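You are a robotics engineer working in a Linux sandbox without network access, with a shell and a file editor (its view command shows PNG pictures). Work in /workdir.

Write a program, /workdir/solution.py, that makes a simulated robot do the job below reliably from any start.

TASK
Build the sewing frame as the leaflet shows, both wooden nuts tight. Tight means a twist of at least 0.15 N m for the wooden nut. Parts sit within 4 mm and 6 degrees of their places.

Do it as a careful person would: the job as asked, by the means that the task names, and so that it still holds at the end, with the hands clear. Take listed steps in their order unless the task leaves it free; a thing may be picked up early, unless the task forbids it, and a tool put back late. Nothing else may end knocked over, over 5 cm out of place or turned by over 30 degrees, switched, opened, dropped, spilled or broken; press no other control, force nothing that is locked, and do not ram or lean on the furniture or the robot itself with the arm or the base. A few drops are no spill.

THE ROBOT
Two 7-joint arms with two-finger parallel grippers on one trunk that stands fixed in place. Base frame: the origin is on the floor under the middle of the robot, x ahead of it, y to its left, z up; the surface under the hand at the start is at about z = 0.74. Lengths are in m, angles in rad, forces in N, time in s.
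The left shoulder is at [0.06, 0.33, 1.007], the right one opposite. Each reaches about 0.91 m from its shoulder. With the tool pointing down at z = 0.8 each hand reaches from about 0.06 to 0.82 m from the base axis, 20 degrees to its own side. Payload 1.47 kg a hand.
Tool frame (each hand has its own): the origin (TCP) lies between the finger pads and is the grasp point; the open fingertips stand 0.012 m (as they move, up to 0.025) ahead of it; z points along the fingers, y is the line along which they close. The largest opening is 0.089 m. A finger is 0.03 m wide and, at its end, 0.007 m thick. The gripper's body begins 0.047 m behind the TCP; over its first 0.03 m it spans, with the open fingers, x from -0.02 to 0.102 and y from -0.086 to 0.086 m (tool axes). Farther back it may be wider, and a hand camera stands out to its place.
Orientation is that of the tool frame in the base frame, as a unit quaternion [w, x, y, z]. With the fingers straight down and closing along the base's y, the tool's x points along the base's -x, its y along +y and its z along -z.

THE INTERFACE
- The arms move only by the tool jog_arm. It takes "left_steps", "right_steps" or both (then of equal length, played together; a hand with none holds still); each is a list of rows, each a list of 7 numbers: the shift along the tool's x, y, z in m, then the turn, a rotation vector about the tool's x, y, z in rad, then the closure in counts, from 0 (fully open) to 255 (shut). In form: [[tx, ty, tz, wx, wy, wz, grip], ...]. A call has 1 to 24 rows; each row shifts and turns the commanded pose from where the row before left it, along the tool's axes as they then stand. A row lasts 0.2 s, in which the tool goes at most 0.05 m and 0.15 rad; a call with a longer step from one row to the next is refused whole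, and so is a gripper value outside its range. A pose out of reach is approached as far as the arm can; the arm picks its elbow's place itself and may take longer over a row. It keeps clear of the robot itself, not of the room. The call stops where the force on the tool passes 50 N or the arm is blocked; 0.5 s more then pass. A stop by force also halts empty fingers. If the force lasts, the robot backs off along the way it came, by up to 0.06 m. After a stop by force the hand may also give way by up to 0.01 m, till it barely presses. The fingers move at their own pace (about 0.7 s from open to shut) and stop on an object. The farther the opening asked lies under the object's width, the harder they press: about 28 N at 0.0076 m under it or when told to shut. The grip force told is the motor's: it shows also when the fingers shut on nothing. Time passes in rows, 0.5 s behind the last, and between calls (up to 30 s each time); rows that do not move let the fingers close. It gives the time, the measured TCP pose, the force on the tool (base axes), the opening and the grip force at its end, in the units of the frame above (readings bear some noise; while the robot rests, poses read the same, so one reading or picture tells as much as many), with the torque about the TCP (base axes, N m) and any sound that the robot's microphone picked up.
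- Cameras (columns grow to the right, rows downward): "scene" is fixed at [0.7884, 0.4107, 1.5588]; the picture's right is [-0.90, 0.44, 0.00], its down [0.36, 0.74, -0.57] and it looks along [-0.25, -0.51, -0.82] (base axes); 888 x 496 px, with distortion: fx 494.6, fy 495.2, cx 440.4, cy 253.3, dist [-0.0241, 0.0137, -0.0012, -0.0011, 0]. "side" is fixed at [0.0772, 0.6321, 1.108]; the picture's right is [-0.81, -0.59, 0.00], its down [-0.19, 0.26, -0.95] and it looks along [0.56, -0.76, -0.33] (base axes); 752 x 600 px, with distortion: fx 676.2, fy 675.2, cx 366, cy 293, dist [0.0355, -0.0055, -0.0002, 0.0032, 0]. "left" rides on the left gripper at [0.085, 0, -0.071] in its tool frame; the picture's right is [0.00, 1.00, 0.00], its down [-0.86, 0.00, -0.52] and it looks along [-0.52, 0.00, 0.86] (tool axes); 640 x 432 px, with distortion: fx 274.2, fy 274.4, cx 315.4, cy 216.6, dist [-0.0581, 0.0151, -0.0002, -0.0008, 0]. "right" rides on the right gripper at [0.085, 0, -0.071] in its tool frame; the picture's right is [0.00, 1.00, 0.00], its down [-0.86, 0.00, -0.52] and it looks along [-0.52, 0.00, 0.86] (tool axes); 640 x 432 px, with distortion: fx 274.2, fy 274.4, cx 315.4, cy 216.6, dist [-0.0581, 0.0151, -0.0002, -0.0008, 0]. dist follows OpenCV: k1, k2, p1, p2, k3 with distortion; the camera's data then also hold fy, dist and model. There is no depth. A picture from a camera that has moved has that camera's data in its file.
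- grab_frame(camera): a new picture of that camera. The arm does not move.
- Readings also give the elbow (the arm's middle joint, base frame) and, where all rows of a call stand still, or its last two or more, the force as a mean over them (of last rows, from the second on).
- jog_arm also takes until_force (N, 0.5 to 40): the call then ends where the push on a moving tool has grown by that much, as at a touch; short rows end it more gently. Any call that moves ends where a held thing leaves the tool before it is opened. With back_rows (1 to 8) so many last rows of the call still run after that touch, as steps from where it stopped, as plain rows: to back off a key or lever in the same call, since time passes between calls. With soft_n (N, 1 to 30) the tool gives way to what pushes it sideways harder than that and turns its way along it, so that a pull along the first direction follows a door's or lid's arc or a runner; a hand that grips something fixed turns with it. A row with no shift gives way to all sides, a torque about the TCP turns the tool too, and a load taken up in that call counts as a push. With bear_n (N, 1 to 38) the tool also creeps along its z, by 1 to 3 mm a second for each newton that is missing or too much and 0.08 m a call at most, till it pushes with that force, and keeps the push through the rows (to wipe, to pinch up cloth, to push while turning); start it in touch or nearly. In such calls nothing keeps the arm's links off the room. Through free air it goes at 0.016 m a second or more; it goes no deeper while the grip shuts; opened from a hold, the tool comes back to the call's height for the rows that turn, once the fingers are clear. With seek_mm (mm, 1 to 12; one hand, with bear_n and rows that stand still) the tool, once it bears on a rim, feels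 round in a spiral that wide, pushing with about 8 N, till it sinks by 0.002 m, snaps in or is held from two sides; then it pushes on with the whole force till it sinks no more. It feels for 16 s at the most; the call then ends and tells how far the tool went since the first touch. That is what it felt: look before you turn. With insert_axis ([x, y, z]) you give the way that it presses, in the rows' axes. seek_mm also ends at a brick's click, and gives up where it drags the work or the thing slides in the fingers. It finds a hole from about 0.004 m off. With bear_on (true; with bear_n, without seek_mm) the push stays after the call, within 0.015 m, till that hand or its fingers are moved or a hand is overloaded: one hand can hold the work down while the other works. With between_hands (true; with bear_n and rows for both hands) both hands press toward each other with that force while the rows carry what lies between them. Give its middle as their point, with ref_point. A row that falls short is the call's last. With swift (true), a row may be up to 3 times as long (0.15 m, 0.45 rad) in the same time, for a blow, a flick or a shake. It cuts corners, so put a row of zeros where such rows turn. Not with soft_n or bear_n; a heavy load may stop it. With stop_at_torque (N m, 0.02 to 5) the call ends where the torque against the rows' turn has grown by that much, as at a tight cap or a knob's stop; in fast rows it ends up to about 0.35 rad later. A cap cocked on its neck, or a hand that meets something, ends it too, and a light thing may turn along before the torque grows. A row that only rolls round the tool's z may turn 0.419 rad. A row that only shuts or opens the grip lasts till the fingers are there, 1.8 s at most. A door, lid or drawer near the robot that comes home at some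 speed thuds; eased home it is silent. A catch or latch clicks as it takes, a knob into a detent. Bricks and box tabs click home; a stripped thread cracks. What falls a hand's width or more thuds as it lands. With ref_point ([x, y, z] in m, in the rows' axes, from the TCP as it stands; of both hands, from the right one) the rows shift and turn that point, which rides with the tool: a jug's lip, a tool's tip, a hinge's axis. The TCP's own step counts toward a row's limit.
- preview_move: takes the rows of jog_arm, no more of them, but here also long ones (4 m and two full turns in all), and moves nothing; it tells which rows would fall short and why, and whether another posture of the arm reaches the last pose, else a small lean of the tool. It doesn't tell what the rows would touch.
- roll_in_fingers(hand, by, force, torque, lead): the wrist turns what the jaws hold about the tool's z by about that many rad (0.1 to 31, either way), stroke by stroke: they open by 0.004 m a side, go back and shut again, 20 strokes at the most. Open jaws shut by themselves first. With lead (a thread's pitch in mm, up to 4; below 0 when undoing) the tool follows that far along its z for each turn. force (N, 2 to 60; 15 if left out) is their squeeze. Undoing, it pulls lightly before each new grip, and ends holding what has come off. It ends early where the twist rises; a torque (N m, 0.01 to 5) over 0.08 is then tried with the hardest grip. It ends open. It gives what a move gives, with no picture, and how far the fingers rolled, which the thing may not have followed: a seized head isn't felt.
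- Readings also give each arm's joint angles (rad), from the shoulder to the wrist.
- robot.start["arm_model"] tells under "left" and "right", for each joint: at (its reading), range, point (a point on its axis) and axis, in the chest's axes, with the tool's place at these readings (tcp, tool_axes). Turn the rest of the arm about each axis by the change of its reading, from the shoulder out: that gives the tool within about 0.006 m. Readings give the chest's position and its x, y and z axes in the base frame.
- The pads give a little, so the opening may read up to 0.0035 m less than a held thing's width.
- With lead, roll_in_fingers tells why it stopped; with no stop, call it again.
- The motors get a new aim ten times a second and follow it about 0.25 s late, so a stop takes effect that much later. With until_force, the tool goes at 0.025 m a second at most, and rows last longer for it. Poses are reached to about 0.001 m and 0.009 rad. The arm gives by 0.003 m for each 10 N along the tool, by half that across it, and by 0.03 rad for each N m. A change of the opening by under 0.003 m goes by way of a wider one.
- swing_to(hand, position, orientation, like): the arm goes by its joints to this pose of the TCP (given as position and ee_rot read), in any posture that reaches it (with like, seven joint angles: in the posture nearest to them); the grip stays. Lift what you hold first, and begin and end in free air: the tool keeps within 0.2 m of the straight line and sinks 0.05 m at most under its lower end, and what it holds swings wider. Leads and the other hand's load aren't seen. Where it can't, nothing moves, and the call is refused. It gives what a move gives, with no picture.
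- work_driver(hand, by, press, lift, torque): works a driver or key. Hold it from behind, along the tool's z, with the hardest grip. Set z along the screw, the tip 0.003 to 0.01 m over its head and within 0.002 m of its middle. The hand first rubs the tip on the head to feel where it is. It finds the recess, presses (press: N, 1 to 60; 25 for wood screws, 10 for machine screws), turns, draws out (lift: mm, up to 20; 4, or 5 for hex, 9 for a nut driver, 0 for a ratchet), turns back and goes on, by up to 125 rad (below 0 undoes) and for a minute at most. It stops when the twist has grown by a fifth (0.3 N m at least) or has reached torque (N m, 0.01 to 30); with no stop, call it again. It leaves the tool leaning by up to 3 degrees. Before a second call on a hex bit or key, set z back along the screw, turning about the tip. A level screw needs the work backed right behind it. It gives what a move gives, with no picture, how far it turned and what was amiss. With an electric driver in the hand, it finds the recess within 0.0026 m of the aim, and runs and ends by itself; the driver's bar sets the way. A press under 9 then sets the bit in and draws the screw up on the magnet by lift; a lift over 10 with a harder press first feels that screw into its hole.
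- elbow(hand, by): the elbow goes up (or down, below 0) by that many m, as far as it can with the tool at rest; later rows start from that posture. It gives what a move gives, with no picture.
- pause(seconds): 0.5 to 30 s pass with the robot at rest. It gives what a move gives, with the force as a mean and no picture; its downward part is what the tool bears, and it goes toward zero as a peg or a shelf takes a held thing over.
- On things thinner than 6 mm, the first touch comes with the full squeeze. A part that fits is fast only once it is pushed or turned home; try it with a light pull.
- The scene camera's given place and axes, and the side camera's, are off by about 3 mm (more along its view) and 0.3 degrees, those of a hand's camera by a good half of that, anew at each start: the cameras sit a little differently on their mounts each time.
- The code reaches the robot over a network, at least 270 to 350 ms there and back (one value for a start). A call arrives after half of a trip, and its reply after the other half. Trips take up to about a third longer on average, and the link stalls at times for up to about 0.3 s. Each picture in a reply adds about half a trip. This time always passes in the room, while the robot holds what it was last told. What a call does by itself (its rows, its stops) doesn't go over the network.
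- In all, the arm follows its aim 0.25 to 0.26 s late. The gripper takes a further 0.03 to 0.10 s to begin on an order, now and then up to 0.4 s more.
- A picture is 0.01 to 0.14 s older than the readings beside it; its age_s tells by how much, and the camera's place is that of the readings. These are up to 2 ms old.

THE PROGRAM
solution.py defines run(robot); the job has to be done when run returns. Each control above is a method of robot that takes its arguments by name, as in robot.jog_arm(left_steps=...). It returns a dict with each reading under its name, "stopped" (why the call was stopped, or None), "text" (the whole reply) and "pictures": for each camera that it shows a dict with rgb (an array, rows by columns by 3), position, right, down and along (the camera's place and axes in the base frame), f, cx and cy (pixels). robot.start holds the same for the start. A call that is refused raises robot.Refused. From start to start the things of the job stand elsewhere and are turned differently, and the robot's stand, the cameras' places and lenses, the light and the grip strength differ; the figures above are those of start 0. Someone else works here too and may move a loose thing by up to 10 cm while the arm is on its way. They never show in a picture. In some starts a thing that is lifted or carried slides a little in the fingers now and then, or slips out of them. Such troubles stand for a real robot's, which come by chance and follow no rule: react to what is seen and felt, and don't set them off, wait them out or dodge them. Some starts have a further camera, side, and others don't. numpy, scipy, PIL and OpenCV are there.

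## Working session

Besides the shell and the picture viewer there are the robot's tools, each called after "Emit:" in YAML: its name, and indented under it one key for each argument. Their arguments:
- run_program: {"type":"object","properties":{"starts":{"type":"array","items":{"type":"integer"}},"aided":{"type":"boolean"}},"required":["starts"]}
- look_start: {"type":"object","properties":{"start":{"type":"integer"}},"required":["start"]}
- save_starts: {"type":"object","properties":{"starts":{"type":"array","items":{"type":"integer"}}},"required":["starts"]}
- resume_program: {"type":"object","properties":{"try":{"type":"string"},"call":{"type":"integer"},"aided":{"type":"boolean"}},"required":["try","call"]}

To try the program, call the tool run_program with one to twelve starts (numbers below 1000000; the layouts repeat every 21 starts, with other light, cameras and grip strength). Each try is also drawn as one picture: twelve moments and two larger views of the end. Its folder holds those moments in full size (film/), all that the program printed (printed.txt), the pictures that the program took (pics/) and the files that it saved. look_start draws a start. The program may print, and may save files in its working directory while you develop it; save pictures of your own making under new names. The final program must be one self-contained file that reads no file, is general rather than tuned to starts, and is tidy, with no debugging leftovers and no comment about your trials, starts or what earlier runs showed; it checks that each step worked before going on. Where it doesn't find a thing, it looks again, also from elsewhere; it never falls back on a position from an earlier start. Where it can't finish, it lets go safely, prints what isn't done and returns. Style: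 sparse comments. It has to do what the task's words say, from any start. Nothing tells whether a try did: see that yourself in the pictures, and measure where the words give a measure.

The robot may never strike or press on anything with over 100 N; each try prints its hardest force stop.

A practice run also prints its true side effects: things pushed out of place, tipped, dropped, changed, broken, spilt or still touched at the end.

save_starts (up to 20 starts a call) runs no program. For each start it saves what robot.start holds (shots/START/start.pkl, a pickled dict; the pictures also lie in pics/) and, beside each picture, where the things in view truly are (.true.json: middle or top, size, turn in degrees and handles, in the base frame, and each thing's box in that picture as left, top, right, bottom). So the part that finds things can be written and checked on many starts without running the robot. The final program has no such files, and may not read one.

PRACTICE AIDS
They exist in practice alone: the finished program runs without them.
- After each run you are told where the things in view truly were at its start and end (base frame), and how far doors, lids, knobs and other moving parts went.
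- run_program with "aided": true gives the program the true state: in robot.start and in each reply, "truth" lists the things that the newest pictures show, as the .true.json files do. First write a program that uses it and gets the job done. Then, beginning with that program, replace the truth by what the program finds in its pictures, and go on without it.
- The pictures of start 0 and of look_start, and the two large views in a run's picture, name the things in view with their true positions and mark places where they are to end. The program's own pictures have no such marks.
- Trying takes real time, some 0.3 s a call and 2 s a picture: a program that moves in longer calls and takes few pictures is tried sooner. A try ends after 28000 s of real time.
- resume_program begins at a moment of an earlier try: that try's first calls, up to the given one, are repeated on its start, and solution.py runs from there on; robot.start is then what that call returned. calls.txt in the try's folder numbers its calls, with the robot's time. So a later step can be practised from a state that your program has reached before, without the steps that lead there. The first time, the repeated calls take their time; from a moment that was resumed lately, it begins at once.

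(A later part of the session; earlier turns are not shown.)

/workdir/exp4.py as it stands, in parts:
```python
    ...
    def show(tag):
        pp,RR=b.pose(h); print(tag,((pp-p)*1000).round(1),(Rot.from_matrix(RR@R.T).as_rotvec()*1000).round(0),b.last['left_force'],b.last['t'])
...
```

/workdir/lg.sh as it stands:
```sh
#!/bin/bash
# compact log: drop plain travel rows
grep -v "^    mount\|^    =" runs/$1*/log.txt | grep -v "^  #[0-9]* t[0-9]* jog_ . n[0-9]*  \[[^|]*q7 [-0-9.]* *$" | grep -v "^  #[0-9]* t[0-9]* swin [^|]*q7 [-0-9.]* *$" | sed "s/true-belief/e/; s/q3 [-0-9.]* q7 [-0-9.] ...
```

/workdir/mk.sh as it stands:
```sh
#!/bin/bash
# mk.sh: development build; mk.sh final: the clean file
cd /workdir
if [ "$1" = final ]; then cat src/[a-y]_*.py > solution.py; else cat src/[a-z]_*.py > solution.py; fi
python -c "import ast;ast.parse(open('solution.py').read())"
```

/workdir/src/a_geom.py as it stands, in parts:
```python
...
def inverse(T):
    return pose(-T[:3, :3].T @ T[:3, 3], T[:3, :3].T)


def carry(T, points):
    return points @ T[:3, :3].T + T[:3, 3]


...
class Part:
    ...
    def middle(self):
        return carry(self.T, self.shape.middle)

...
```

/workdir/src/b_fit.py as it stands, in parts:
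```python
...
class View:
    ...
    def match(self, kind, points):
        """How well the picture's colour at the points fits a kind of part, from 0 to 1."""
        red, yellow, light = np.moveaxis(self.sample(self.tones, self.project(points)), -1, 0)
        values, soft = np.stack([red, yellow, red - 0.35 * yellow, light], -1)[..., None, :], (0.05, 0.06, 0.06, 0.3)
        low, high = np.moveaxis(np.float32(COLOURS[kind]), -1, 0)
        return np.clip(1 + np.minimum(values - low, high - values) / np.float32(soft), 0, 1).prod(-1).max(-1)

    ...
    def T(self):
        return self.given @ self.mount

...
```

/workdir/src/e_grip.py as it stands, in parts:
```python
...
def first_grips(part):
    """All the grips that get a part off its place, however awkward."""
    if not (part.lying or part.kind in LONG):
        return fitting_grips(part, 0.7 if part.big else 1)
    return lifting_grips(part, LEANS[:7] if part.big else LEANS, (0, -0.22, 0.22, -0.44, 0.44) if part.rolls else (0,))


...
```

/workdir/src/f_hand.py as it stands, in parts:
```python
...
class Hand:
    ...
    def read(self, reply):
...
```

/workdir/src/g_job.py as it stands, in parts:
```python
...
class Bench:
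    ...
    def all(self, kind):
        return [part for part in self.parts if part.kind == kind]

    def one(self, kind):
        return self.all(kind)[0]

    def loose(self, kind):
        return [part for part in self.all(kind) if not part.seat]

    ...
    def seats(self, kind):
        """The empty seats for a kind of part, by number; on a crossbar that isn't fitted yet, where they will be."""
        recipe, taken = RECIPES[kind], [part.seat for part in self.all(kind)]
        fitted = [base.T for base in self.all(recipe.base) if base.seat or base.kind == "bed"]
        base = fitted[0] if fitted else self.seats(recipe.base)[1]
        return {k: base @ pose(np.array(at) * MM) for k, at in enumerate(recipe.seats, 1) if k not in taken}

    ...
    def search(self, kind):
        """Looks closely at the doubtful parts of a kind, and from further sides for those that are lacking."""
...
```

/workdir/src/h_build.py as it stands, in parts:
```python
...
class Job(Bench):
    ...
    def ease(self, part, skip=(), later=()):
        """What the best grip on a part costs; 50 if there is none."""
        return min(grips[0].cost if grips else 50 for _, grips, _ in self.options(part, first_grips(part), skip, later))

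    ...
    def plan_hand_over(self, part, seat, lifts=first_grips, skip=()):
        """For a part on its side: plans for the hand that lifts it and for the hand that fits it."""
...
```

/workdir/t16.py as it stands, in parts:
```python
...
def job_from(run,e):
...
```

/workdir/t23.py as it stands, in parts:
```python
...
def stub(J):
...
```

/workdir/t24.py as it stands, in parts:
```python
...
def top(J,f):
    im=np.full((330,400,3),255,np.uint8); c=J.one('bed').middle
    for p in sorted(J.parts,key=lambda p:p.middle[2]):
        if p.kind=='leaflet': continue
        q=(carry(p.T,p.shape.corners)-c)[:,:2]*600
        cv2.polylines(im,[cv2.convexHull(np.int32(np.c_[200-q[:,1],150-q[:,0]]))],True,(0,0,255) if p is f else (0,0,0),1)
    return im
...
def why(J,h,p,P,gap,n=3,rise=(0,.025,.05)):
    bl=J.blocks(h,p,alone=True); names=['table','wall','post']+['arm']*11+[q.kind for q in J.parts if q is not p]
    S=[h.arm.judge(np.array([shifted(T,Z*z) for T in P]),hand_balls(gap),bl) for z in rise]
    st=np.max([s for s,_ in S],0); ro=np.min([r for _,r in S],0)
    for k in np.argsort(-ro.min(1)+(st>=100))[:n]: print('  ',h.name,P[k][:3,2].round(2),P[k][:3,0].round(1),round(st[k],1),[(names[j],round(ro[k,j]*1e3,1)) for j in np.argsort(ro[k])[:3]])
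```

```bash
cd /workdir; ./mk.sh final; grep -c "DROP\|_LOG" solution.py; ./lg.sh 029_start126 210 | grep -n "TROUBLE\|DROP" | head -12; ./lg.sh 029_start126 210 | awk '/TROUBLE.*nut slipped/ && !f {f=NR} {a[NR]=$0} END{for(i=f-22;i<f+8;i++)print a[i]}'
```

```text
0
11:DROPS {10, 2, 11, 4}
86:DROP key [551.4 -84.0 848.6]
87:< TROUBLE put the key was dropped on purpose key e [-44.2 -5.2 -51.1] yaw -0.1 tilt 0/0.0
160:DROP upright [672.1 -73.5 844.5]
161:< TROUBLE put the upright was dropped on purpose upright e [-44.7 56.8 -122.4] yaw -43.8 tilt 90/0.0
266:< TROUBLE take the crossbar isn't where it was crossbar e [-60.5 20.8 0.0] yaw -2.6 tilt 0/0.0
369:< TROUBLE put the nut slipped out nut e [49.7 90.6 -91.8] yaw 19.1 tilt 0/0.2
  #399 t895 roll l n0 {'by': 12.566370614359172, 'torque': 0.28, 'lead': 2.0} [586.4 95.3 936.5] F[0.0, 0.3, -0.4] w57.1  fingers rolled: 12.566 | strokes: 6
  #401 t948 roll l n0 {'by': 12.566370614359172, 'torque': 0.28, 'lead': 2.0} [587.0 94.4 933.2] F[-0.4, 0.1, 0.0] w57.5  fingers rolled: 12.566 | strokes: 6
  #403 t961 roll l n0 {'by': 12.566370614359172, 'torque': 0.28, 'lead': 2.0} [585.8 95.3 934.6] F[-0.2, 0.0, 0.9] w57.5  fingers rolled: 0.209 | strokes: 2 | stopped: the twist at the wrist rose to the torque 
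  #404 pic75 left
    fit 0.76 l0.44 v1 moved [1.4 1.2 0.0] [ 0.   0.  -0.2] crossbar e [1.0 -0.3 0.0] yaw 0.7 tilt 0/0.0
    fit 0.99 l0.86 v1 moved [-0.8 -0.1 -4.1] [0.  0.  5.8] nut e [-0.6 -1.1 0.1] yaw 0.9 tilt 0/0.0
    fit 0.99 l0.86 v1 moved [-0.8 -0.0 -4.1] [ 0.   0.  -8.3] nut e [-0.6 -1.2 0.1] yaw 0.0 tilt 0/0.0
    fit 0.44 l0.55 v1 moved [-1.3 0.1 -4.3] [0.  0.  5.6] nut e [-0.1 -1.4 0.3] yaw 16.1 tilt 0/0.0
< screw nut e [-0.6 -1.2 0.1] yaw 0.0 tilt 0/0.0 
  #406 pic76 left
    fit 0.98 l0.99 v1 moved [0.1 -0.0 -0.3] [0. 0. 0.] nut e [-0.7 -1.2 0.5] yaw 0.0 tilt 0/0.0
    fit 0.98 l0.99 v1 moved [0.1 -0.0 -6.3] [0. 0. 0.] nut e [-0.7 -1.2 0.5] yaw 0.0 tilt 0/0.0
< inspect nut e [-0.6 -1.2 0.1] yaw 0.0 tilt 0/0.0 True
> search ['nut'] 
< search  
> take nut[474.8 168.0 747.0] right cost 2.0 lean 0 w 39+14
  #413 pic77 right
    fit 0.99 l0.99 v1 moved [-0.9 -0.7 0.0] [ 0.   0.  -0.9] nut e [0.1 -0.3 0.0] yaw 0.4 tilt 0/0.0
  #415 t984 r n12  5} [473.8 167.0 767.3] F[-0.1, 0.6, -0.2] w52.4  
< take nut e [-0.0 0.5 -0.5] yaw 0.4 tilt 0/0.1 
> put nut[474.0 166.5 797.5] right cost 2.0 lean 0 w 39+14
  #418 t992 r n12  [536.2 4.4 1025.4] F[1.5, -1.4, 0.1] w0.0  heard: thud, thud, thud |  12 : the held thing left the tool; the commanded pose is now the measured one
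< TROUBLE put the nut slipped out nut e [49.7 90.6 -91.8] yaw 19.1 tilt 0/0.2
> let_go nut[536.3 4.4 1004.8] 
< let_go nut e [49.7 90.6 -91.8] yaw 19.1 tilt 0/0.2 
> resurvey  
  #429 pic78 left
  #433 pic79 left
  #437 pic80 left
  #444 pic81 right
```

```bash
cd /workdir; ./lg.sh 029_start132 200 | grep -v "^    fit\|pic[0-9]" | awk '/^DROP upright/ && !f {f=NR} {a[NR]=$0} END{for(i=f-6;i<f+50;i++)print a[i]}'
```

```text
< check_tenon upright e [-0.2 -0.6 0.0] yaw 1.5 tilt 0/0.0 
> take upright[510.2 143.6 828.0] right cost 0.7 lean 0 w 11+14
  #144 t277 r n12  5} [510.7 142.7 909.4] F[0.3, 0.0, -1.0] w24.9  
< take upright e [-0.0 0.1 0.4] yaw 1.6 tilt 0/0.4 
> put upright[509.0 141.9 876.6] right cost 0.7 lean 0 w 11+14
  #148 t284 r n1  [557.6 1.0 1016.2] F[0.1, 0.2, 0.3] w0.1  heard: thud
DROP upright [557.5 2.0 846.9]
< TROUBLE put the upright was dropped on purpose upright e [122.0 -105.9 -40.6] yaw -36.4 tilt 0/0.4
> let_go upright[509.0 141.9 876.6] 
< let_go upright e [122.0 -105.9 -40.6] yaw -36.4 tilt 0/0.4 
> resurvey  
< resurvey  
> search ['upright'] 
> study upright[625.9 -194.2 858.0] 
< study upright e [12.8 231.0 -22.0] yaw 1.4 tilt 0/0.0 0.15
> study upright[598.0 -250.6 754.8] 
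< study upright e [39.6 303.1 87.2] yaw 2.4 tilt 0/88.5 0.15
> study upright[643.0 88.4 784.8] 
< study upright e [3.3 -56.7 51.1] yaw 17.3 tilt 0/104.1 0.15
> study upright[658.0 -250.6 754.8] 
< study upright e [-15.6 305.1 85.3] yaw 4.4 tilt 0/95.3 0.41
< search  
> clear_ahead  
< clear_ahead  False
> study upright[646.6 -269.1 750.7] 
< study upright e [-15.6 309.8 92.3] yaw 8.6 tilt 0/96.1 0.45
> free upright[646.6 -273.8 743.7] 
> relay upright[646.6 -273.8 743.7] 
< relay upright e [-15.6 309.8 92.3] yaw 8.6 tilt 0/96.1 False
> drag upright[646.6 -273.8 743.7] 
< drag upright e [-15.6 309.8 92.3] yaw 8.6 tilt 0/96.1 False
> relay peg[590.5 -342.7 763.0] 
> take peg[590.5 -342.7 763.0] right cost 2.4 lean 10 w 16+14
  #297 t728 r n12  5} [590.5 -346.1 795.6] F[-0.8, -0.4, 0.1] w30.1  
< take peg e [0.3 0.8 -0.2] yaw -0.1 tilt 2/0.1 
> set_down peg[590.7 -342.8 813.2] 
    held peg e [1.8 0.2 -0.1] yaw 0.0 tilt 1/0.1
  #310 t753 r n24  3} [772.8 -183.7 795.8] F[0.4, 0.0, 0.7] w15.4   15 : touch
< set_down peg e [0.0 -0.2 0.0] yaw 0.1 tilt 0/0.0 
< relay peg e [0.0 -0.2 0.0] yaw 0.1 tilt 0/0.0 True
< free upright e [-15.6 309.8 92.3] yaw 8.6 tilt 0/96.1 True
> search ['upright'] 
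< search  
> clear_ahead  
< clear_ahead  False
> study upright[646.6 -273.8 743.7] 
< study upright e [-13.6 312.9 92.9] yaw 11.3 tilt 0/95.8 0.54
> free upright[644.6 -276.9 743.1] 
> relay upright[644.6 -276.9 743.1] 
< relay upright e [-13.6 312.9 92.9] yaw 11.3 tilt 0/95.8 False
> drag upright[644.6 -276.9 743.1] 
< drag upright e [-13.6 312.9 92.9] yaw 11.3 tilt 0/95.8 False
< free upright e [-13.6 312.9 92.9] yaw 11.3 tilt 0/95.8 False
> resurvey  
< resurvey  
> search ['upright'] 
```

View /workdir/runs/029_start132/film.png

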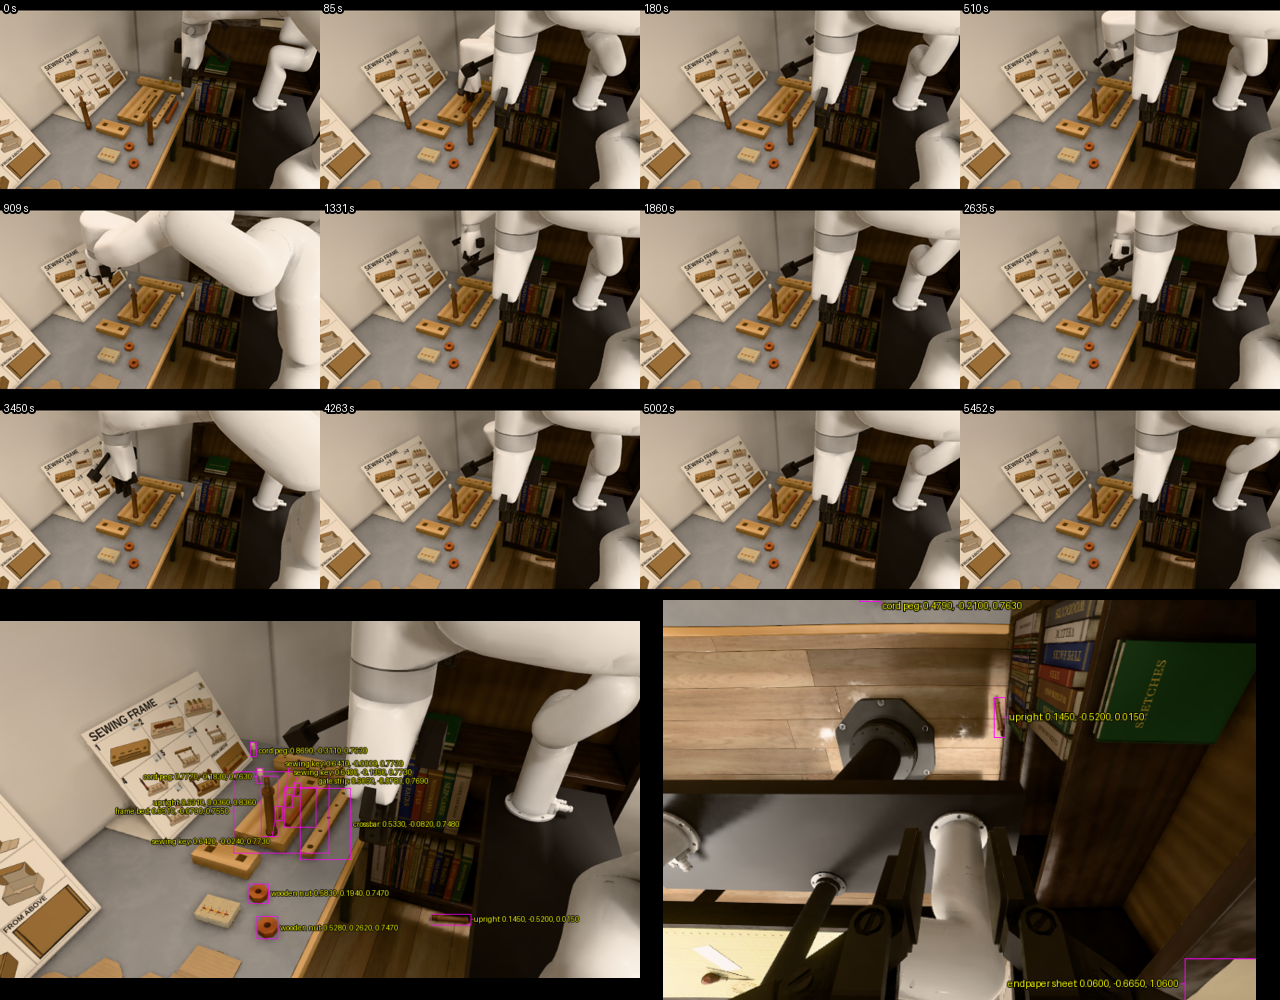

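```bash
cd /workdir; cat > t32.py <<'E'
import glob,re,numpy as np,collections
rows=[]
for f in sorted(glob.glob('runs/02[2-9]_*/log.txt')):
    L=open(f).read().split('\n')
    for i,l in enumerate(L):
        m=re.match(r'< TROUBLE (\w+) the (\w+) (slipped out|was dropped)',l)
        if not m or m[1] in('relay','free','clear_ahead'): continue
        kind=m[2]
        p=None
        for j in range(i,max(i-6,0),-1):
            q=re.search(r'#\d+ t\d+ \w+ . n\d+ .*?\[(-?[\d.]+) (-?[\d.]+) (-?[\d.]+)\] F',L[j])
            if q: p=np.array([float(x) for x in q.groups()]); break
        if p is None: continue
        # loose ones known before
        end=None; seen=[]
        for j in range(i,-1,-1):
            if L[j].startswith(('< survey','< resurvey')):
                k=j+1
                while L[k].startswith('    ='):
                    q=re.match(r'    = %s \[(.*?)\] ([\d.]+)'%kind,L[k])
                    if q: seen.append(np.array(q[1].split(),float))
                    k+=1
                break
        for j in range(i,len(L)):
            q=re.match(r'> (take|free) %s\[(.*?)\]'%kind,L[j])
            if q:
                e=np.array(q[2].split(),float)
                if all(np.linalg.norm(e-s)>4 for s in seen): end=e; break
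        rows.append((kind,m[3][:4],p[2],np.linalg.norm(end[:2]-p[:2]) if end is not None else -1,f.split('/')[1]))
by=collections.defaultdict(list)
for r in rows: by[r[0]].append(r)
for k,v in by.items():
    v.sort(key=lambda r:r[2]); print(k,len(v),' '.join('%d%s:%d'%(r[2]-740,'*'*(r[1]=='slip'),r[3]) for r in v))
E
python t32.py
```

```text
peg 43 98:407 138:14 139:111 151:-1 164:91 165:326 167:192 173:73 174:-1 175:30 191:-1 195:53 198:245 201:5 203:68 204:3 205:8 207:-1 207:-1 252*:92 252:12 253:299 255*:196 255:71 257:13 257:-1 259*:108 261*:69 261:17 267:19 271:34 292:72 293:6 294:33 294:56 294:-1 294:251 297:-1 299:73 300:21 305:-1 316:-1 396:123
key 32 100*:34 108:22 110:-1 111*:48 114*:4 115*:-1 115*:-1 122:18 137:38 143:-1 143:61 146:96 147:57 147:14 148*:94 148:85 150:15 150:42 150*:10 150:43 151:-1 151:33 153:52 154:19 154:65 154:35 154:39 154:44 155:43 155:61 156:54 156:49
upright 27 219*:-1 258:133 259:-1 262:346 264:-1 264:-1 265:57 265:71 267:62 267:28 267:-1 271*:82 272:133 273:37 273:127 273:138 274:61 275:106 276:288 276:114 277:149 277:127 278:121 279:32 279:62 293:85 326:106
crossbar 13 78*:34 84*:-1 123:6 145:5 174:18 204:56 213:-1 213:-1 214:-1 247:98 248:66 248:82 249:38
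nut 29 133:-1 142:7 143:18 144:-1 144:-1 152:17 177:1 177:29 177:6 206:-1 207:14 232:66 239*:100 262:169 277:8 278:25 278:12 282:70 283:-1 285*:-1 285:22 285:24 285*:17 285:16 286:30 288:26 288*:-1 288:124 308*:59
strip 31 74*:-1 75*:45 92*:-1 97*:5 100:36 100:57 100:36 100:17 100:-1 101:110 101:41 101:27 101:37 101:44 102:75 102:75 102:47 102:92 103*:109 103:27 103:29 104:55 104:-1 104:40 104:35 104:53 104*:4 104*:4 105*:17 106:43 145:25
```

```bash
cd /workdir; cat t16.py t23.py t24.py t29.py ed.py | cut -c1-220
```

```text
from dev import *
import time
class R_: pass
def job_from(run,e):
    r=Run(run); rb=R_(); rb.start=pickle.load(open(r.d+'/start.pkl','rb')); rb.start['pictures']={}
    for h in HANDS:
        j=json.load(open(f'{r.d}/pics/000_{h}.json')) if os.path.exists(f'{r.d}/pics/000_{h}.json') else json.load(open(f'start0/pics/000_{h}.json'))
        j['rgb']=np.zeros((432,640,3)); rb.start['pictures'][h]=j
    J=Job(rb); e=e(r); J.parts=r.parts(e); J.surveyed=True; J.keep_above=TABLE; J.side_wall=e['side_wall']
    s=[x for x in r.ev if x['tag']=='survey'][0]; J.ground=np.vstack([[p.middle for p in r.parts(s) if p.kind!='leaflet'],carry(r.parts(s)[0].T,SHAPES['bed'].corners)])[:,:2]
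    for p in J.parts: p.merit=1
    for h in J.hands:
        H=e['hands'][h.name]; h.camera=H['camera']; h.T=h.aim=h.home; h.joints=h.arm.joints(h.home[None])[0][0]
    return J,r
def show(p): return None if p is None else '%s c%.1f w%.0f+%.0f'%(p.hand.name,p.cost,p.grip.width*1e3,p.grip.spare*1e3)
if __name__=='__main__':
    J,r=job_from('019_start3',lambda r:[e for e in r.ev if e['tag']=='take!'][0])
    t=time.time(); print(show(J.plans(J.one('crossbar'),J.seats('crossbar').values())[0]),time.time()-t)
    for run in('019_start3','019_start4','019_start8'):
      for kind in('strip','upright','key','peg'):
        J,r=job_from(run,lambda r:[e for e in r.ev if e['tag']=='survey'][0])
        if kind=='peg': c=J.one('crossbar'); c.T=J.seats('crossbar')[1]; c.seat=1
        part=J.one(kind); part.T=resting(kind,True,TABLE); spots=J.free_spots(part,part.T[2,:3]); seat=J.seats(kind)[1]; out=[]; t=time.time()
        for T in spots[::5]:
            part.T=T; lift,plan=J.plan_hand_over(part,seat)
            if lift:
                g=lift.hand; g.gap=lift.grip.width; g.held=inverse(lift.grip.T); g.load=part; g.T=part.T@lift.grip.T
                try: M=J.meeting(g,plan.grip); out.append(show(plan)+' M%.2f'%M[2,3])
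                except Trouble as e: out.append(str(e))
                g.load=None; g.T=g.home
            else: out.append(show(J.plans(part,[seat])[0]))
        print(run,kind,len(spots),out,'%.1fs'%(time.time()-t))
from t16 import *
import sys
def stub(J):
    J.take=lambda plan:print('   TAKE',plan.part.kind,(plan.part.middle*1e3).round(),show(plan)); J.set_down=lambda h,T:print('   SET',(T[:3,3]*1e3).round())
    def drag(target,hindering):
        flat = [p for p in [target] + hindering if p.kind in LONG or p.lying and p.kind != "nut"]
        ways = [way for part in flat for way in J.drags(part, target)]
        if ways:
            c,p,h,T,s=min(ways,key=lambda w:w[0]); print('   DRAG',p.kind,round(c,1),h.name,(s*1e3).round(),T[:3,2].round(2))
        return bool(ways)
    J.drag=drag
if __name__=='__main__':
  for run in('025_start31','025_start33'):
    J,r=job_from(run,lambda r:[e for e in r.ev if e['tag'].startswith('clear_ahead')][0] if run[-1]=='1' else [e for e in r.ev if e['tag']=='inspect'][3]); stub(J); t=time.time(); print(run,J.clear_ahead(),time.time()-t)
  for run,kind in(('025_start24','strip'),('025_start28','peg'),('023_start22','peg'),('023_start23','strip')):
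    J,r=job_from(run,lambda r:[e for e in r.ev if e['tag']=='relay!'][1]); stub(J); t=time.time(); p=J.loose(kind)[0]; print(run,p.middle,J.free(p),time.time()-t)
  J,r=job_from('025_start22',lambda r:r.ev[-1]); J.parts=[p for p in J.parts if p.seat or p.kind!='peg']; stub(J)
  p=Part('peg',level(.606,-.217,0,np.radians(-12))@resting('peg',True,TABLE)); J.parts.append(p); print('22',J.ease(p),J.free(p))
from t23 import *
def cases():
    for run,kind in(('025_start24','strip'),('025_start28','peg')):
        J,r=job_from(run,lambda r:[e for e in r.ev if e['tag']=='relay!'][1]); stub(J); yield run,J,J.loose(kind)[0]
        if kind=='strip': yield run,J,J.one('crossbar')
    J,r=job_from('025_start22',lambda r:r.ev[-1]); J.parts=[p for p in J.parts if p.seat or p.kind!='peg']; stub(J)
    p=Part('peg',level(.606,-.217,0,np.radians(-12))@resting('peg',True,TABLE)); J.parts.append(p); yield '22',J,p
def top(J,f):
    im=np.full((330,400,3),255,np.uint8); c=J.one('bed').middle
    for p in sorted(J.parts,key=lambda p:p.middle[2]):
        if p.kind=='leaflet': continue
        q=(carry(p.T,p.shape.corners)-c)[:,:2]*600
        cv2.polylines(im,[cv2.convexHull(np.int32(np.c_[200-q[:,1],150-q[:,0]]))],True,(0,0,255) if p is f else (0,0,0),1)
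    return im
if __name__=='__main__':
  L=[]
  for run,J,p in cases():
    B=inverse(J.one('bed').T); print(run,p.kind,(carry(B,p.middle)*1e3).round(),(B@p.T)[:3,2].round(2),[(round(a*1e3),(B[:3,:3]@s*1e3).round()[:2].tolist()) for a,s in J.ways_out(p)])
    L.append(top(J,p))
  cv2.imwrite('v/a.png',tile([L[0],L[2],L[3]],3))
def why(J,h,p,P,gap,n=3,rise=(0,.025,.05)):
    bl=J.blocks(h,p,alone=True); names=['table','wall','post']+['arm']*11+[q.kind for q in J.parts if q is not p]
    S=[h.arm.judge(np.array([shifted(T,Z*z) for T in P]),hand_balls(gap),bl) for z in rise]
    st=np.max([s for s,_ in S],0); ro=np.min([r for _,r in S],0)
    for k in np.argsort(-ro.min(1)+(st>=100))[:n]: print('  ',h.name,P[k][:3,2].round(2),P[k][:3,0].round(1),round(st[k],1),[(names[j],round(ro[k,j]*1e3,1)) for j in np.argsort(ro[k])[:3]])
from t24 import *
for run,kind in (('026_start67','peg'),('026_start73','upright'),('026_start69','peg')):
    J,r=job_from(run,lambda r:[e for e in r.ev if e['tag']=='relay'][0]); stub(J)
    for p in J.loose(kind):
      if p.lying:
        t=time.time(); print(run,p.middle.round(3),J.ease(p),len(list(first_grips(p))),len(list(lifting_grips(p))),show(J.plan_hand_over(p,list(J.seats(kind).values())[0])[1]),time.time()-t); t=time.time(); print(J.free(
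def sub(f,a,b,n=1):
    f='src/'+[x for x in __import__('os').listdir('src') if x.startswith(f)][0]
    s=open(f).read(); assert a in s,(f,a); open(f,'w').write(s.replace(a,b) if n==0 else s.replace(a,b,n))
def cut(f,a,b,new):
    f='src/'+[x for x in __import__('os').listdir('src') if x.startswith(f)][0]
    s=open(f).read(); i=s.index(a); j=s.index(b,i+1) if b else len(s); open(f,'w').write(s[:i]+new+s[j:])
```

```bash
cd /workdir; export OMP_NUM_THREADS=1 OPENBLAS_NUM_THREADS=1; cat dev.py | head -40 | cut -c1-200; cat > t33.py <<'E'
from t24 import *
L=[]
for run,kind in (('029_start128','key'),('029_start131','peg'),('029_start127','peg')):
    J,r=job_from(run,lambda r:[e for e in r.ev if e['tag']=='drag'][-1]); stub(J)
    for p in J.loose(kind):
      if p.lying or kind=='key':
        B=inverse(J.one('bed').T)
        print(run,p.middle.round(3),(carry(B,p.middle)*1e3).round(),p.T[:3,:3].T.round(2).tolist(),'ease',J.ease(p),show(J.plan_hand_over(p,list(J.seats(kind).values())[0])[1]))
        G=list(first_grips(p))
        for w in sorted({g.width for g in G}):
            P=np.array([p.T@g.T for g in G if g.width==w]); print(' w',w,len(P))
            for h in J.hands: why(J,h,p,P,w+0.005,2)
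        L.append(top(J,p))
cv2.imwrite('v/a33.png',np.hstack(L))
E
python t33.py; ./lg.sh 029_start128 170 | grep -v "^    fit\|pic[0-9]" | grep "study key\|TROUBLE\|^> take\|^> drag\|^< drag" | tail -42
```

```text
import glob, pickle, os, json
for f in sorted(glob.glob('/workdir/src/[a-y]_*.py')): exec(compile(open(f).read(), f, 'exec'))
NAMES={'frame bed':'bed','gate strip':'strip','sewing key':'key','cord peg':'peg','wooden nut':'nut','miniature book':'book','frame leaflet':'leaflet'}
def true_parts(truth):
    out=[]
    for t in truth:
        k=NAMES.get(t['name'],t['name'])
        if k not in SHAPES: continue
        R=rotation(Z*np.radians(t['yaw']))
        p=Part(k,pose(np.array(t['centre'])-R@SHAPES[k].middle,R)); p.tilt=t['tilt']; out.append(p)
    return out
def merge_truth(log):
    out=[]
    for e in log:
        for t in e['truth'] or []:
            if 'size' in t and not any(o['name']==t['name'] and np.linalg.norm(np.subtract(o['centre'],t['centre']))<0.005 for o in out): out.append(t)
    return out
def q2R(q): return Rotation.from_quat([q[1],q[2],q[3],q[0]]).as_matrix()
def log_views(log,mounts=None):
    mounts=mounts or {h:np.eye(4) for h in('left','right','scene','side')}
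    V=[]
    for e in log:
        h=e['hand']; f=None
        if h in HANDS: f=Part('fingers',pose(e['last'][h+'_position'],q2R(e['last'][h+'_ee_rot'])),finger_shape(e['last'][h+'_gripper_width']))
        v=View(e['pic'],mounts[h],f); v.tag=e['tag']; v.hand=h; V.append(v)
    return V,mounts
def draw(view,parts,covers=None,s=2,crop=None):
    im=cv2.resize(view.rgb[:,:,::-1].astype(np.uint8),None,fx=s,fy=s,interpolation=cv2.INTER_CUBIC)
    for p in parts:
        e=Edges(view,p,covers if covers is not None else parts,1)
        for u,o in zip(e.pixels,e.outline):
            cv2.circle(im,tuple(np.rint((u+0.5)*s-0.5).astype(int)),1,(255,0,0) if o else (0,200,0),-1)
    if crop is not None:
        c=np.rint(view.project(crop[0])*s).astype(int); r=crop[1]
        im=cv2.copyMakeBorder(im,r,r,r,r,0); c=np.clip(c,0,[im.shape[1]-2*r,im.shape[0]-2*r]); im=im[c[1]:c[1]+2*r,c[0]:c[0]+2*r]
    return im
def tile(L,n):
    L=list(L)
    while len(L)%n: L.append(np.zeros_like(L[0]))
    return np.vstack([np.hstack(L[i:i+n]) for i in range(0,len(L),n)])
029_start128 [ 0.319 -0.226  0.761] [ 198. -112.   21.] [[0.97, -0.26, 0.01], [0.25, 0.93, 0.27], [-0.07, -0.26, 0.96]] ease 50 None
 w 0.005 22
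   left [ 0.68  0.03 -0.73] [-0.7  0.4 -0.6] 0.0 [('peg block', np.float64(-4.5)), ('table', np.float64(21.0)), ('arm', np.float64(28.1))]
   left [ 0.55  0.1  -0.83] [-0.8  0.4 -0.5] 0.0 [('peg block', np.float64(-4.6)), ('table', np.float64(20.7)), ('post', np.float64(35.0))]
   right [-0.56  0.36 -0.74] [ 0.8 -0.  -0.6] 0.0 [('peg block', np.float64(-4.5)), ('table', np.float64(21.0)), ('post', np.float64(35.0))]
   right [-0.42  0.35 -0.84] [ 0.9 -0.1 -0.5] 0.0 [('peg block', np.float64(-4.6)), ('table', np.float64(20.7)), ('post', np.float64(35.0))]
 w 0.026000000000000002 20
   left [-0.06 -0.24 -0.97] [ 0.3  0.9 -0.2] 0.4 [('peg block', np.float64(-4.1)), ('table', np.float64(23.0)), ('arm', np.float64(33.8))]
   left [-0.01 -0.07 -1.  ] [ 0.3  1.  -0.1] 0.7 [('peg block', np.float64(-4.1)), ('arm', np.float64(15.6)), ('table', np.float64(25.3))]
   right [ 0.19  0.69 -0.7 ] [-0.2 -0.7 -0.7] 1.7 [('peg block', np.float64(-3.2)), ('table', np.float64(20.2)), ('post', np.float64(35.0))]
   right [ 0.07  0.26 -0.96] [0.2 0.9 0.3] 1.8 [('peg block', np.float64(-4.1)), ('table', np.float64(19.4)), ('post', np.float64(35.0))]
029_start131 [ 0.641 -0.12   0.779] [ 30. -10.  39.] [[0.01, 0.0, -1.0], [0.09, -1.0, 0.0], [-1.0, -0.09, -0.01]] ease 50 None
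 w 0.008 54
   left [ 0.64  0.06 -0.76] [0.8 0.1 0.6] 0.0 [('peg', np.float64(-16.0)), ('peg', np.float64(-16.0)), ('crossbar', np.float64(-15.1))]
   left [ 0.64  0.06 -0.76] [-0.8 -0.1 -0.6] 0.0 [('crossbar', np.float64(-27.0)), ('peg', np.float64(-16.0)), ('peg', np.float64(-16.0))]
   right [-0.17 -0.01 -0.99] [ 1.   0.1 -0.2] 0.0 [('crossbar', np.float64(-27.0)), ('peg', np.float64(-10.0)), ('peg', np.float64(-6.0))]
   right [-0.17 -0.01 -0.99] [ 1.   0.1 -0.2] 0.1 [('crossbar', np.float64(-27.0)), ('peg', np.float64(-8.8)), ('peg', np.float64(-5.3))]
 w 0.016 118
   left [ 0.77  0.07 -0.64] [-0.6 -0.1 -0.8] 0.6 [('key', np.float64(-0.8)), ('key', np.float64(0.8)), ('strip', np.float64(1.3))]
   left [ 0.64  0.06 -0.76] [-0.8 -0.1 -0.6] 0.1 [('crossbar', np.float64(-4.1)), ('key', np.float64(-3.5)), ('key', np.float64(-0.7))]
   right [ 0.35  0.03 -0.94] [0.9 0.1 0.3] 0.5 [('crossbar', np.float64(-7.6)), ('strip', np.float64(-4.1)), ('peg', np.float64(-3.3))]
   right [ 0.35  0.03 -0.94] [0.9 0.1 0.3] 0.5 [('crossbar', np.float64(-11.3)), ('peg', np.float64(-6.8)), ('key', np.float64(-2.7))]
 w 0.046 76
   left [ 0.02 -0.17 -0.98] [-0.1  1.  -0.2] 1.3 [('peg', np.float64(-38.4)), ('crossbar', np.float64(-36.5)), ('peg', np.float64(-19.4))]
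   left [ 0.02 -0.17 -0.98] [ 0.1 -1.   0.2] 0.8 [('peg', np.float64(-38.4)), ('crossbar', np.float64(-36.5)), ('nut', np.float64(-20.0))]
   right [ 0.01  0.   -1.  ] [-0.1  1.   0. ] 0.0 [('crossbar', np.float64(-32.1)), ('peg', np.float64(-26.4)), ('peg', np.float64(-23.8))]
   right [ 0.01  0.   -1.  ] [ 0.1 -1.  -0. ] 0.1 [('crossbar', np.float64(-32.1)), ('peg', np.float64(-26.4)), ('peg', np.float64(-23.8))]
029_start127 [ 0.649 -0.233  0.749] [160.  25.   9.] [[0.04, -0.04, -1.0], [-0.65, -0.76, 0.0], [-0.76, 0.65, -0.06]] ease 50 None
 w 0.008 86
   left [ 0.63 -0.32 -0.71] [-0.5  0.6 -0.7] 1.4 [('upright', np.float64(-33.0)), ('nut', np.float64(-32.8)), ('crossbar', np.float64(-31.3))]
   left [ 0.63 -0.32 -0.71] [ 0.5 -0.6  0.7] 0.9 [('upright', np.float64(-33.0)), ('nut', np.float64(-32.8)), ('crossbar', np.float64(-31.3))]
   right [-0.23 -0.09 -0.97] [ 0.7 -0.7 -0.1] 0.0 [('nut', np.float64(0.4)), ('peg block', np.float64(1.0)), ('table', np.float64(2.8))]
   right [-0.23 -0.09 -0.97] [ 0.7 -0.7 -0.1] 0.0 [('peg block', np.float64(-1.6)), ('table', np.float64(2.8)), ('nut', np.float64(3.8))]
 w 0.016 132
   left [ 0.42 -0.36 -0.84] [ 0.6 -0.5  0.5] 0.5 [('nut', np.float64(-44.7)), ('upright', np.float64(-38.1)), ('crossbar', np.float64(-38.1))]
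   left [ 0.42 -0.36 -0.84] [ 0.6 -0.5  0.5] 0.5 [('nut', np.float64(-46.0)), ('upright', np.float64(-43.8)), ('crossbar', np.float64(-43.8))]
   right [-0.22  0.19 -0.96] [ 0.7 -0.6 -0.3] 0.0 [('bed', np.float64(-1.7)), ('peg block', np.float64(-0.2)), ('crossbar', np.float64(1.6))]
   right [-0.34  0.29 -0.89] [ 0.7 -0.6 -0.4] 0.1 [('bed', np.float64(-4.3)), ('peg block', np.float64(-0.3)), ('table', np.float64(2.7))]
 w 0.046 62
   left [ 0.26  0.22 -0.94] [0.6 0.7 0.3] 383.4 [('bed', np.float64(-5.0)), ('peg block', np.float64(-5.0)), ('upright', np.float64(-0.8))]
   left [ 0.26  0.22 -0.94] [-0.6 -0.7 -0.3] 383.4 [('bed', np.float64(-5.0)), ('peg block', np.float64(-5.0)), ('upright', np.float64(-0.8))]
   right [ 0.26  0.22 -0.94] [0.6 0.7 0.3] 0.3 [('bed', np.float64(-5.0)), ('peg block', np.float64(-5.0)), ('upright', np.float64(-0.8))]
   right [ 0.26  0.22 -0.94] [-0.6 -0.7 -0.3] 0.5 [('bed', np.float64(-5.0)), ('peg block', np.float64(-5.0)), ('upright', np.float64(-0.8))]
> study key[318.6 -225.3 760.5] 
< study key e [-0.4 0.3 -1.5] yaw 0.5 tilt 16/15.7 0.75
> drag key[318.4 -225.3 760.5] 
< drag key e [-0.4 0.3 -1.5] yaw 0.5 tilt 16/15.7 False
> take peg[241.6 -144.4 763.0] left cost 2.7 lean 0 w 16+14
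> study key[318.4 -225.3 760.5] 
< study key e [-0.6 0.6 -1.5] yaw -0.4 tilt 16/15.7 0.79
> drag key[318.6 -225.6 760.5] 
< drag key e [-0.6 0.6 -1.5] yaw -0.4 tilt 16/15.7 False
> take crossbar[307.3 4.0 748.0] right cost 6.4 lean -10 w 30+14
< TROUBLE take the crossbar slipped out crossbar e [0.3 -0.8 -49.7] yaw 3.3 tilt 0/0.1
< TROUBLE relay the crossbar slipped out crossbar e [0.3 -0.8 -49.7] yaw 3.3 tilt 0/0.1
< TROUBLE free the crossbar slipped out key e [-0.6 0.6 -1.5] yaw -0.4 tilt 16/15.7
> study key[317.9 -225.5 760.5] 
< study key e [-0.5 0.4 -1.5] yaw -0.8 tilt 16/15.7 0.77
> drag key[318.5 -225.4 760.5] 
< drag key e [-0.5 0.4 -1.5] yaw -0.8 tilt 16/15.7 False
> take crossbar[307.1 3.2 748.0] right cost 8.4 lean -20 w 30+14
> study key[318.5 -225.4 760.5] 
< study key e [-0.5 0.4 -1.5] yaw -0.5 tilt 16/15.7 0.73
> drag key[318.5 -225.4 760.5] 
< drag key e [-0.5 0.4 -1.5] yaw -0.5 tilt 16/15.7 False
> study key[317.9 -225.2 760.5] 
< study key e [-0.6 0.7 -1.5] yaw 0.6 tilt 16/15.7 0.78
> drag key[318.6 -225.7 760.5] 
< drag key e [-0.6 0.7 -1.5] yaw 0.6 tilt 16/15.7 False
> study key[317.8 -225.5 760.5] 
< study key e [-0.7 0.1 -1.5] yaw -1.4 tilt 16/15.7 0.79
> drag key[318.7 -225.1 760.5] 
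< drag key e [-0.7 0.1 -1.5] yaw -1.4 tilt 16/15.7 False
> study key[318.0 -225.1 760.5] 
< study key e [-0.4 0.6 -1.5] yaw -0.1 tilt 16/15.7 0.68
> drag key[318.4 -225.6 760.5] 
< drag key e [-0.4 0.6 -1.5] yaw -0.1 tilt 16/15.7 False
> study key[317.8 -224.9 760.5] 
< study key e [-0.5 0.6 -1.5] yaw -0.3 tilt 16/15.7 0.81
> drag key[318.5 -225.6 760.5] 
< drag key e [-0.5 0.6 -1.5] yaw -0.3 tilt 16/15.7 False
> study key[317.5 -225.4 760.5] 
< study key e [-0.6 0.7 -1.5] yaw 0.9 tilt 16/15.7 0.83
> drag key[318.6 -225.7 760.5] 
< drag key e [-0.6 0.7 -1.5] yaw 0.9 tilt 16/15.7 False
```

```bash
cd /workdir; ./lg.sh 029_start133 190 | grep -v "pic[0-9]" | awk '/^DROP strip/ && !f {f=NR} {a[NR]=$0} END{for(i=f;i<f+62;i++)print a[i]}' | grep -v "search\|let_go"; grep -n "missed the strip" -B3 runs/029_start13[34]/log.txt | grep "#" | cut -c1-170
```

```text
DROP strip [476.1 -20.7 846.0]
< TROUBLE put the strip was dropped on purpose strip e [36.2 -12.0 -54.2] yaw 3.5 tilt 90/0.2
> resurvey  
< resurvey  
> study strip[461.0 -7.3 751.0] 
    fit 0.44 l0.47 v3 moved [0.0 0.1 0.0] [ 0.  0. -0.] strip e [-3.4 0.8 -4.0] yaw 0.0 tilt 90/0.0
    fit 0.37 l0.67 v3 moved [-0.7 0.4 -2.8] [0.5 3.1 0.3] strip e [-2.7 0.5 -1.2] yaw -0.3 tilt 90/3.1
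    fit 0.69 l0.76 v3 moved [0.0 0.0 0.0] [0. 0. 0.] strip e [1.4 0.1 -2.8] yaw -0.3 tilt 90/38.9
< study strip e [1.4 0.1 -2.8] yaw -0.3 tilt 90/38.9 0.76
> free strip[455.6 -6.1 749.8] 
> relay strip[455.6 -6.1 749.8] 
> take strip[455.6 -6.1 749.8] left cost 11.7 lean 0 w 14+8
    fit 0.59 l0.64 v1 moved [-0.5 -0.0 0.0] [-0. -0. -0.] strip e [2.0 0.2 -2.8] yaw -0.3 tilt 90/38.9
  #109 t211 l n12  5} [477.2 30.0 774.2] F[1.3, 0.9, -0.3] w22.0  
< TROUBLE take the fingers missed the strip strip e [-6.0 0.2 -2.8] yaw 3.7 tilt 90/38.9
< TROUBLE relay the fingers missed the strip strip e [-6.0 0.2 -2.8] yaw 3.7 tilt 90/38.9
< TROUBLE free the fingers missed the strip strip e [-6.0 0.2 -2.8] yaw 3.7 tilt 90/38.9
> resurvey  
< resurvey  
> study strip[451.7 -6.4 749.8] 
    fit 0.72 l0.64 v3 moved [-0.0 0.1 0.0] [ 0. -0. -0.] strip e [0.8 -0.1 -2.8] yaw -0.4 tilt 90/38.9
    fit 0.63 l0.79 v3 moved [0.4 0.1 -0.6] [-0.4 -3.8  0.1] strip e [0.5 -0.0 -2.2] yaw -0.5 tilt 90/35.1
< study strip e [0.5 -0.0 -2.2] yaw -0.5 tilt 90/35.1 0.79
> free strip[448.5 -6.0 749.2] 
> relay strip[448.5 -6.0 749.2] 
> take strip[448.5 -6.0 749.2] left cost 10.3 lean 0 w 14+14
    fit 0.99 l0.99 v1 moved [-0.9 0.0 0.0] [-0.  -0.  -0.1] strip e [1.3 -0.0 -2.2] yaw -0.4 tilt 90/35.1
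  #164 t320 l n12  5} [465.2 41.9 774.1] F[-0.5, 0.7, 0.2] w28.0  
< TROUBLE take the fingers missed the strip strip e [-5.7 -0.0 -2.2] yaw 3.6 tilt 90/35.1
< TROUBLE relay the fingers missed the strip strip e [-5.7 -0.0 -2.2] yaw 3.6 tilt 90/35.1
< TROUBLE free the fingers missed the strip strip e [-5.7 -0.0 -2.2] yaw 3.6 tilt 90/35.1
> resurvey  
< resurvey  
> study strip[442.4 -5.8 749.2] 
    fit 0.56 l0.56 v3 moved [0.1 -0.1 0.0] [-0.  -0.   0.1] strip e [0.0 0.1 -2.2] yaw 0.9 tilt 90/35.1
    fit 0.26 l0.61 v3 moved [0.3 -0.1 0.2] [-0.  -4.4  0.1] strip e [-0.2 0.2 -2.4] yaw 0.9 tilt 90/30.7
    fit 0.56 l0.54 v3 moved [0.1 -0.0 0.0] [0.  0.  0.1] strip e [-0.0 0.1 -2.2] yaw 0.8 tilt 90/35.1
    fit 0.03 l0.21 v3 moved [0.4 -0.9 0.0] [-0.  -0.   0.4] strip e [-4.8 120.9 -2.6] yaw 0.5 tilt 90/35.1
    fit 0.03 l0.24 v3 moved [0.6 -3.2 0.0] [ 0.  -0.   0.5] strip e [-4.4 108.3 -2.6] yaw 0.4 tilt 90/35.1
    fit 0.06 l0.28 v3 moved [0.2 1.8 -0.0] [-0.  -0.   0.4] strip e [-3.4 88.3 -2.5] yaw 0.5 tilt 90/35.1
    fit 0.05 l0.31 v3 moved [-0.0 -0.3 0.0] [0. 0. 0.] strip e [-2.7 75.4 -2.5] yaw 0.9 tilt 90/35.1
    fit 0.08 l0.34 v3 moved [-0.1 -0.5 0.0] [ 0. -0.  0.] strip e [-2.1 60.6 -2.4] yaw 0.9 tilt 90/35.1
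    fit 0.05 l0.33 v3 moved [0.1 -4.7 0.0] [ 0.  0. -0.] strip e [-1.7 49.8 -2.4] yaw 0.9 tilt 90/35.1
    fit 0.12 l0.35 v3 moved [0.1 -1.9 0.0] [ 0. -0.  0.] strip e [-1.1 32.0 -2.3] yaw 0.9 tilt 90/35.1
    fit 0.23 l0.47 v3 moved [-0.1 6.0 -0.0] [ 0.  -0.   0.2] strip e [-0.4 9.1 -2.2] yaw 0.7 tilt 90/35.1
    fit 0.53 l0.56 v3 moved [0.0 -0.0 0.0] [ 0.  -0.  -0.1] strip e [0.0 0.1 -2.2] yaw 1.0 tilt 90/35.1
    fit 0.11 l0.51 v3 moved [0.4 -9.6 0.0] [-0.  -0.  -0.1] strip e [0.2 -5.3 -2.2] yaw 1.0 tilt 90/35.1
    fit 0.07 l0.32 v3 moved [-0.2 -0.2 0.0] [ 0.  -0.  -0.2] strip e [1.3 -29.7 -2.1] yaw 1.1 tilt 90/35.1
    fit 0.18 l0.29 v3 moved [-0.1 -0.8 0.0] [ 0.   0.  -0.3] strip e [1.8 -44.1 -2.0] yaw 1.2 tilt 90/35.1
    fit 0.03 l0.29 v3 moved [0.1 -4.1 0.0] [ 0.  -0.  -0.3] strip e [2.2 -55.7 -2.0] yaw 1.2 tilt 90/35.1
    fit 0.03 l0.29 v3 moved [-0.1 -1.6 0.0] [ 0.  -0.  -0.1] strip e [2.8 -73.3 -1.9] yaw 1.0 tilt 90/35.1
    fit 0.04 l0.31 v3 moved [0.1 -4.7 0.0] [0.  0.  0.1] strip e [3.3 -85.1 -1.9] yaw 0.8 tilt 90/35.1
    fit 0.06 l0.29 v3 moved [0.0 -3.0 0.0] [-0.  -0.   0.1] strip e [3.8 -101.8 -1.8] yaw 0.8 tilt 90/35.1
    fit 0.04 l0.26 v3 moved [-0.0 -4.9 0.0] [-0.   0.   0.2] strip e [4.5 -114.9 -1.7] yaw 0.7 tilt 90/35.1
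runs/029_start133/log.txt-193-  #108 t208 jog_ l n1  [478.0 31.3 808.5] F[0.4, -0.5, 0.1] M[-0.06, -0.02, 0.03] w22.0 q3 0.07 q7 -1.2 
runs/029_start133/log.txt-194-  #109 t211 jog_ l n12 {'until_force': 5} [477.2 30.0 774.2] F[1.3, 0.9, -0.3] M[0.02, 0.01, -0.02] w22.0 q3 0.03 q7 -1.2 
runs/029_start133/log.txt-195-  #110 t212 jog_ l n1  [477.0 29.7 774.1] F[0.4, 0.0, 0.5] M[0.02, 0.0, -0.01] w0.0 q3 0.03 q7 -1.2 
runs/029_start133/log.txt-286-  #163 t317 jog_ l n1  [464.9 42.5 809.4] F[-0.2, 0.5, -0.9] M[0.0, 0.01, -0.01] w28.0 q3 0.03 q7 -1.2 
runs/029_start133/log.txt-287-  #164 t320 jog_ l n12 {'until_force': 5} [465.2 41.9 774.1] F[-0.5, 0.7, 0.2] M[-0.07, -0.02, -0.02] w28.0 q3 0.04 q7 -1.2 
runs/029_start133/log.txt-288-  #165 t321 jog_ l n1  [465.4 41.9 773.9] F[-0.1, 0.9, 0.1] M[-0.01, -0.01, 0.0] w0.0 q3 0.04 q7 -1.2 
runs/029_start133/log.txt-403-  #224 t441 jog_ l n1  [455.9 43.4 809.0] F[0.0, 1.4, 0.2] M[0.01, 0.0, 0.01] w28.1 q3 -0.01 q7 2.0 
runs/029_start133/log.txt-404-  #225 t444 jog_ l n12 {'until_force': 5} [455.5 43.5 773.2] F[0.1, -0.5, -0.6] M[0.04, 0.01, 0.02] w28.1 q3 -0.01 q7 2.0 
runs/029_start133/log.txt-405-  #226 t446 jog_ l n1  [456.5 43.8 773.4] F[-0.5, 0.0, 0.6] M[0.0, 0.0, 0.04] w0.1 q3 -0.01 q7 2.0 
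runs/029_start133/log.txt-513-  #278 t548 jog_ l n1  [448.5 39.0 809.8] F[0.2, 0.7, -0.8] M[-0.01, 0.0, 0.03] w28.0 q3 -0.01 q7 1.9 
runs/029_start133/log.txt-514-  #279 t551 jog_ l n12 {'until_force': 5} [447.9 38.3 775.4] F[0.0, 0.5, 0.3] M[-0.01, -0.01, -0.02] w28.0 q3 -0.00 q7 1.9 
runs/029_start133/log.txt-515-  #280 t552 jog_ l n1  [448.7 38.5 775.9] F[0.0, -0.1, 0.5] M[0.03, 0.01, 0.0] w0.1 q3 -0.00 q7 1.9 
runs/029_start134/log.txt-543-  #314 t691 jog_ l n1  [498.8 -150.0 812.3] F[0.1, 0.7, 0.6] M[0.0, 0.03, -0.03] w27.9 q3 0.02 q7 -0.6 
runs/029_start134/log.txt-544-  #315 t695 jog_ l n12 {'until_force': 5} [498.0 -150.1 776.2] F[-0.4, -0.5, 0.1] M[0.0, 0.02, 0.02] w27.9 q3 0.02 q7 -0.6 
runs/029_start134/log.txt-545-  #316 t696 jog_ l n1  [498.0 -150.4 777.7] F[-0.1, 0.5, 3.0] M[0.03, 0.02, 0.03] w0.0 q3 0.02 q7 -0.6 
```

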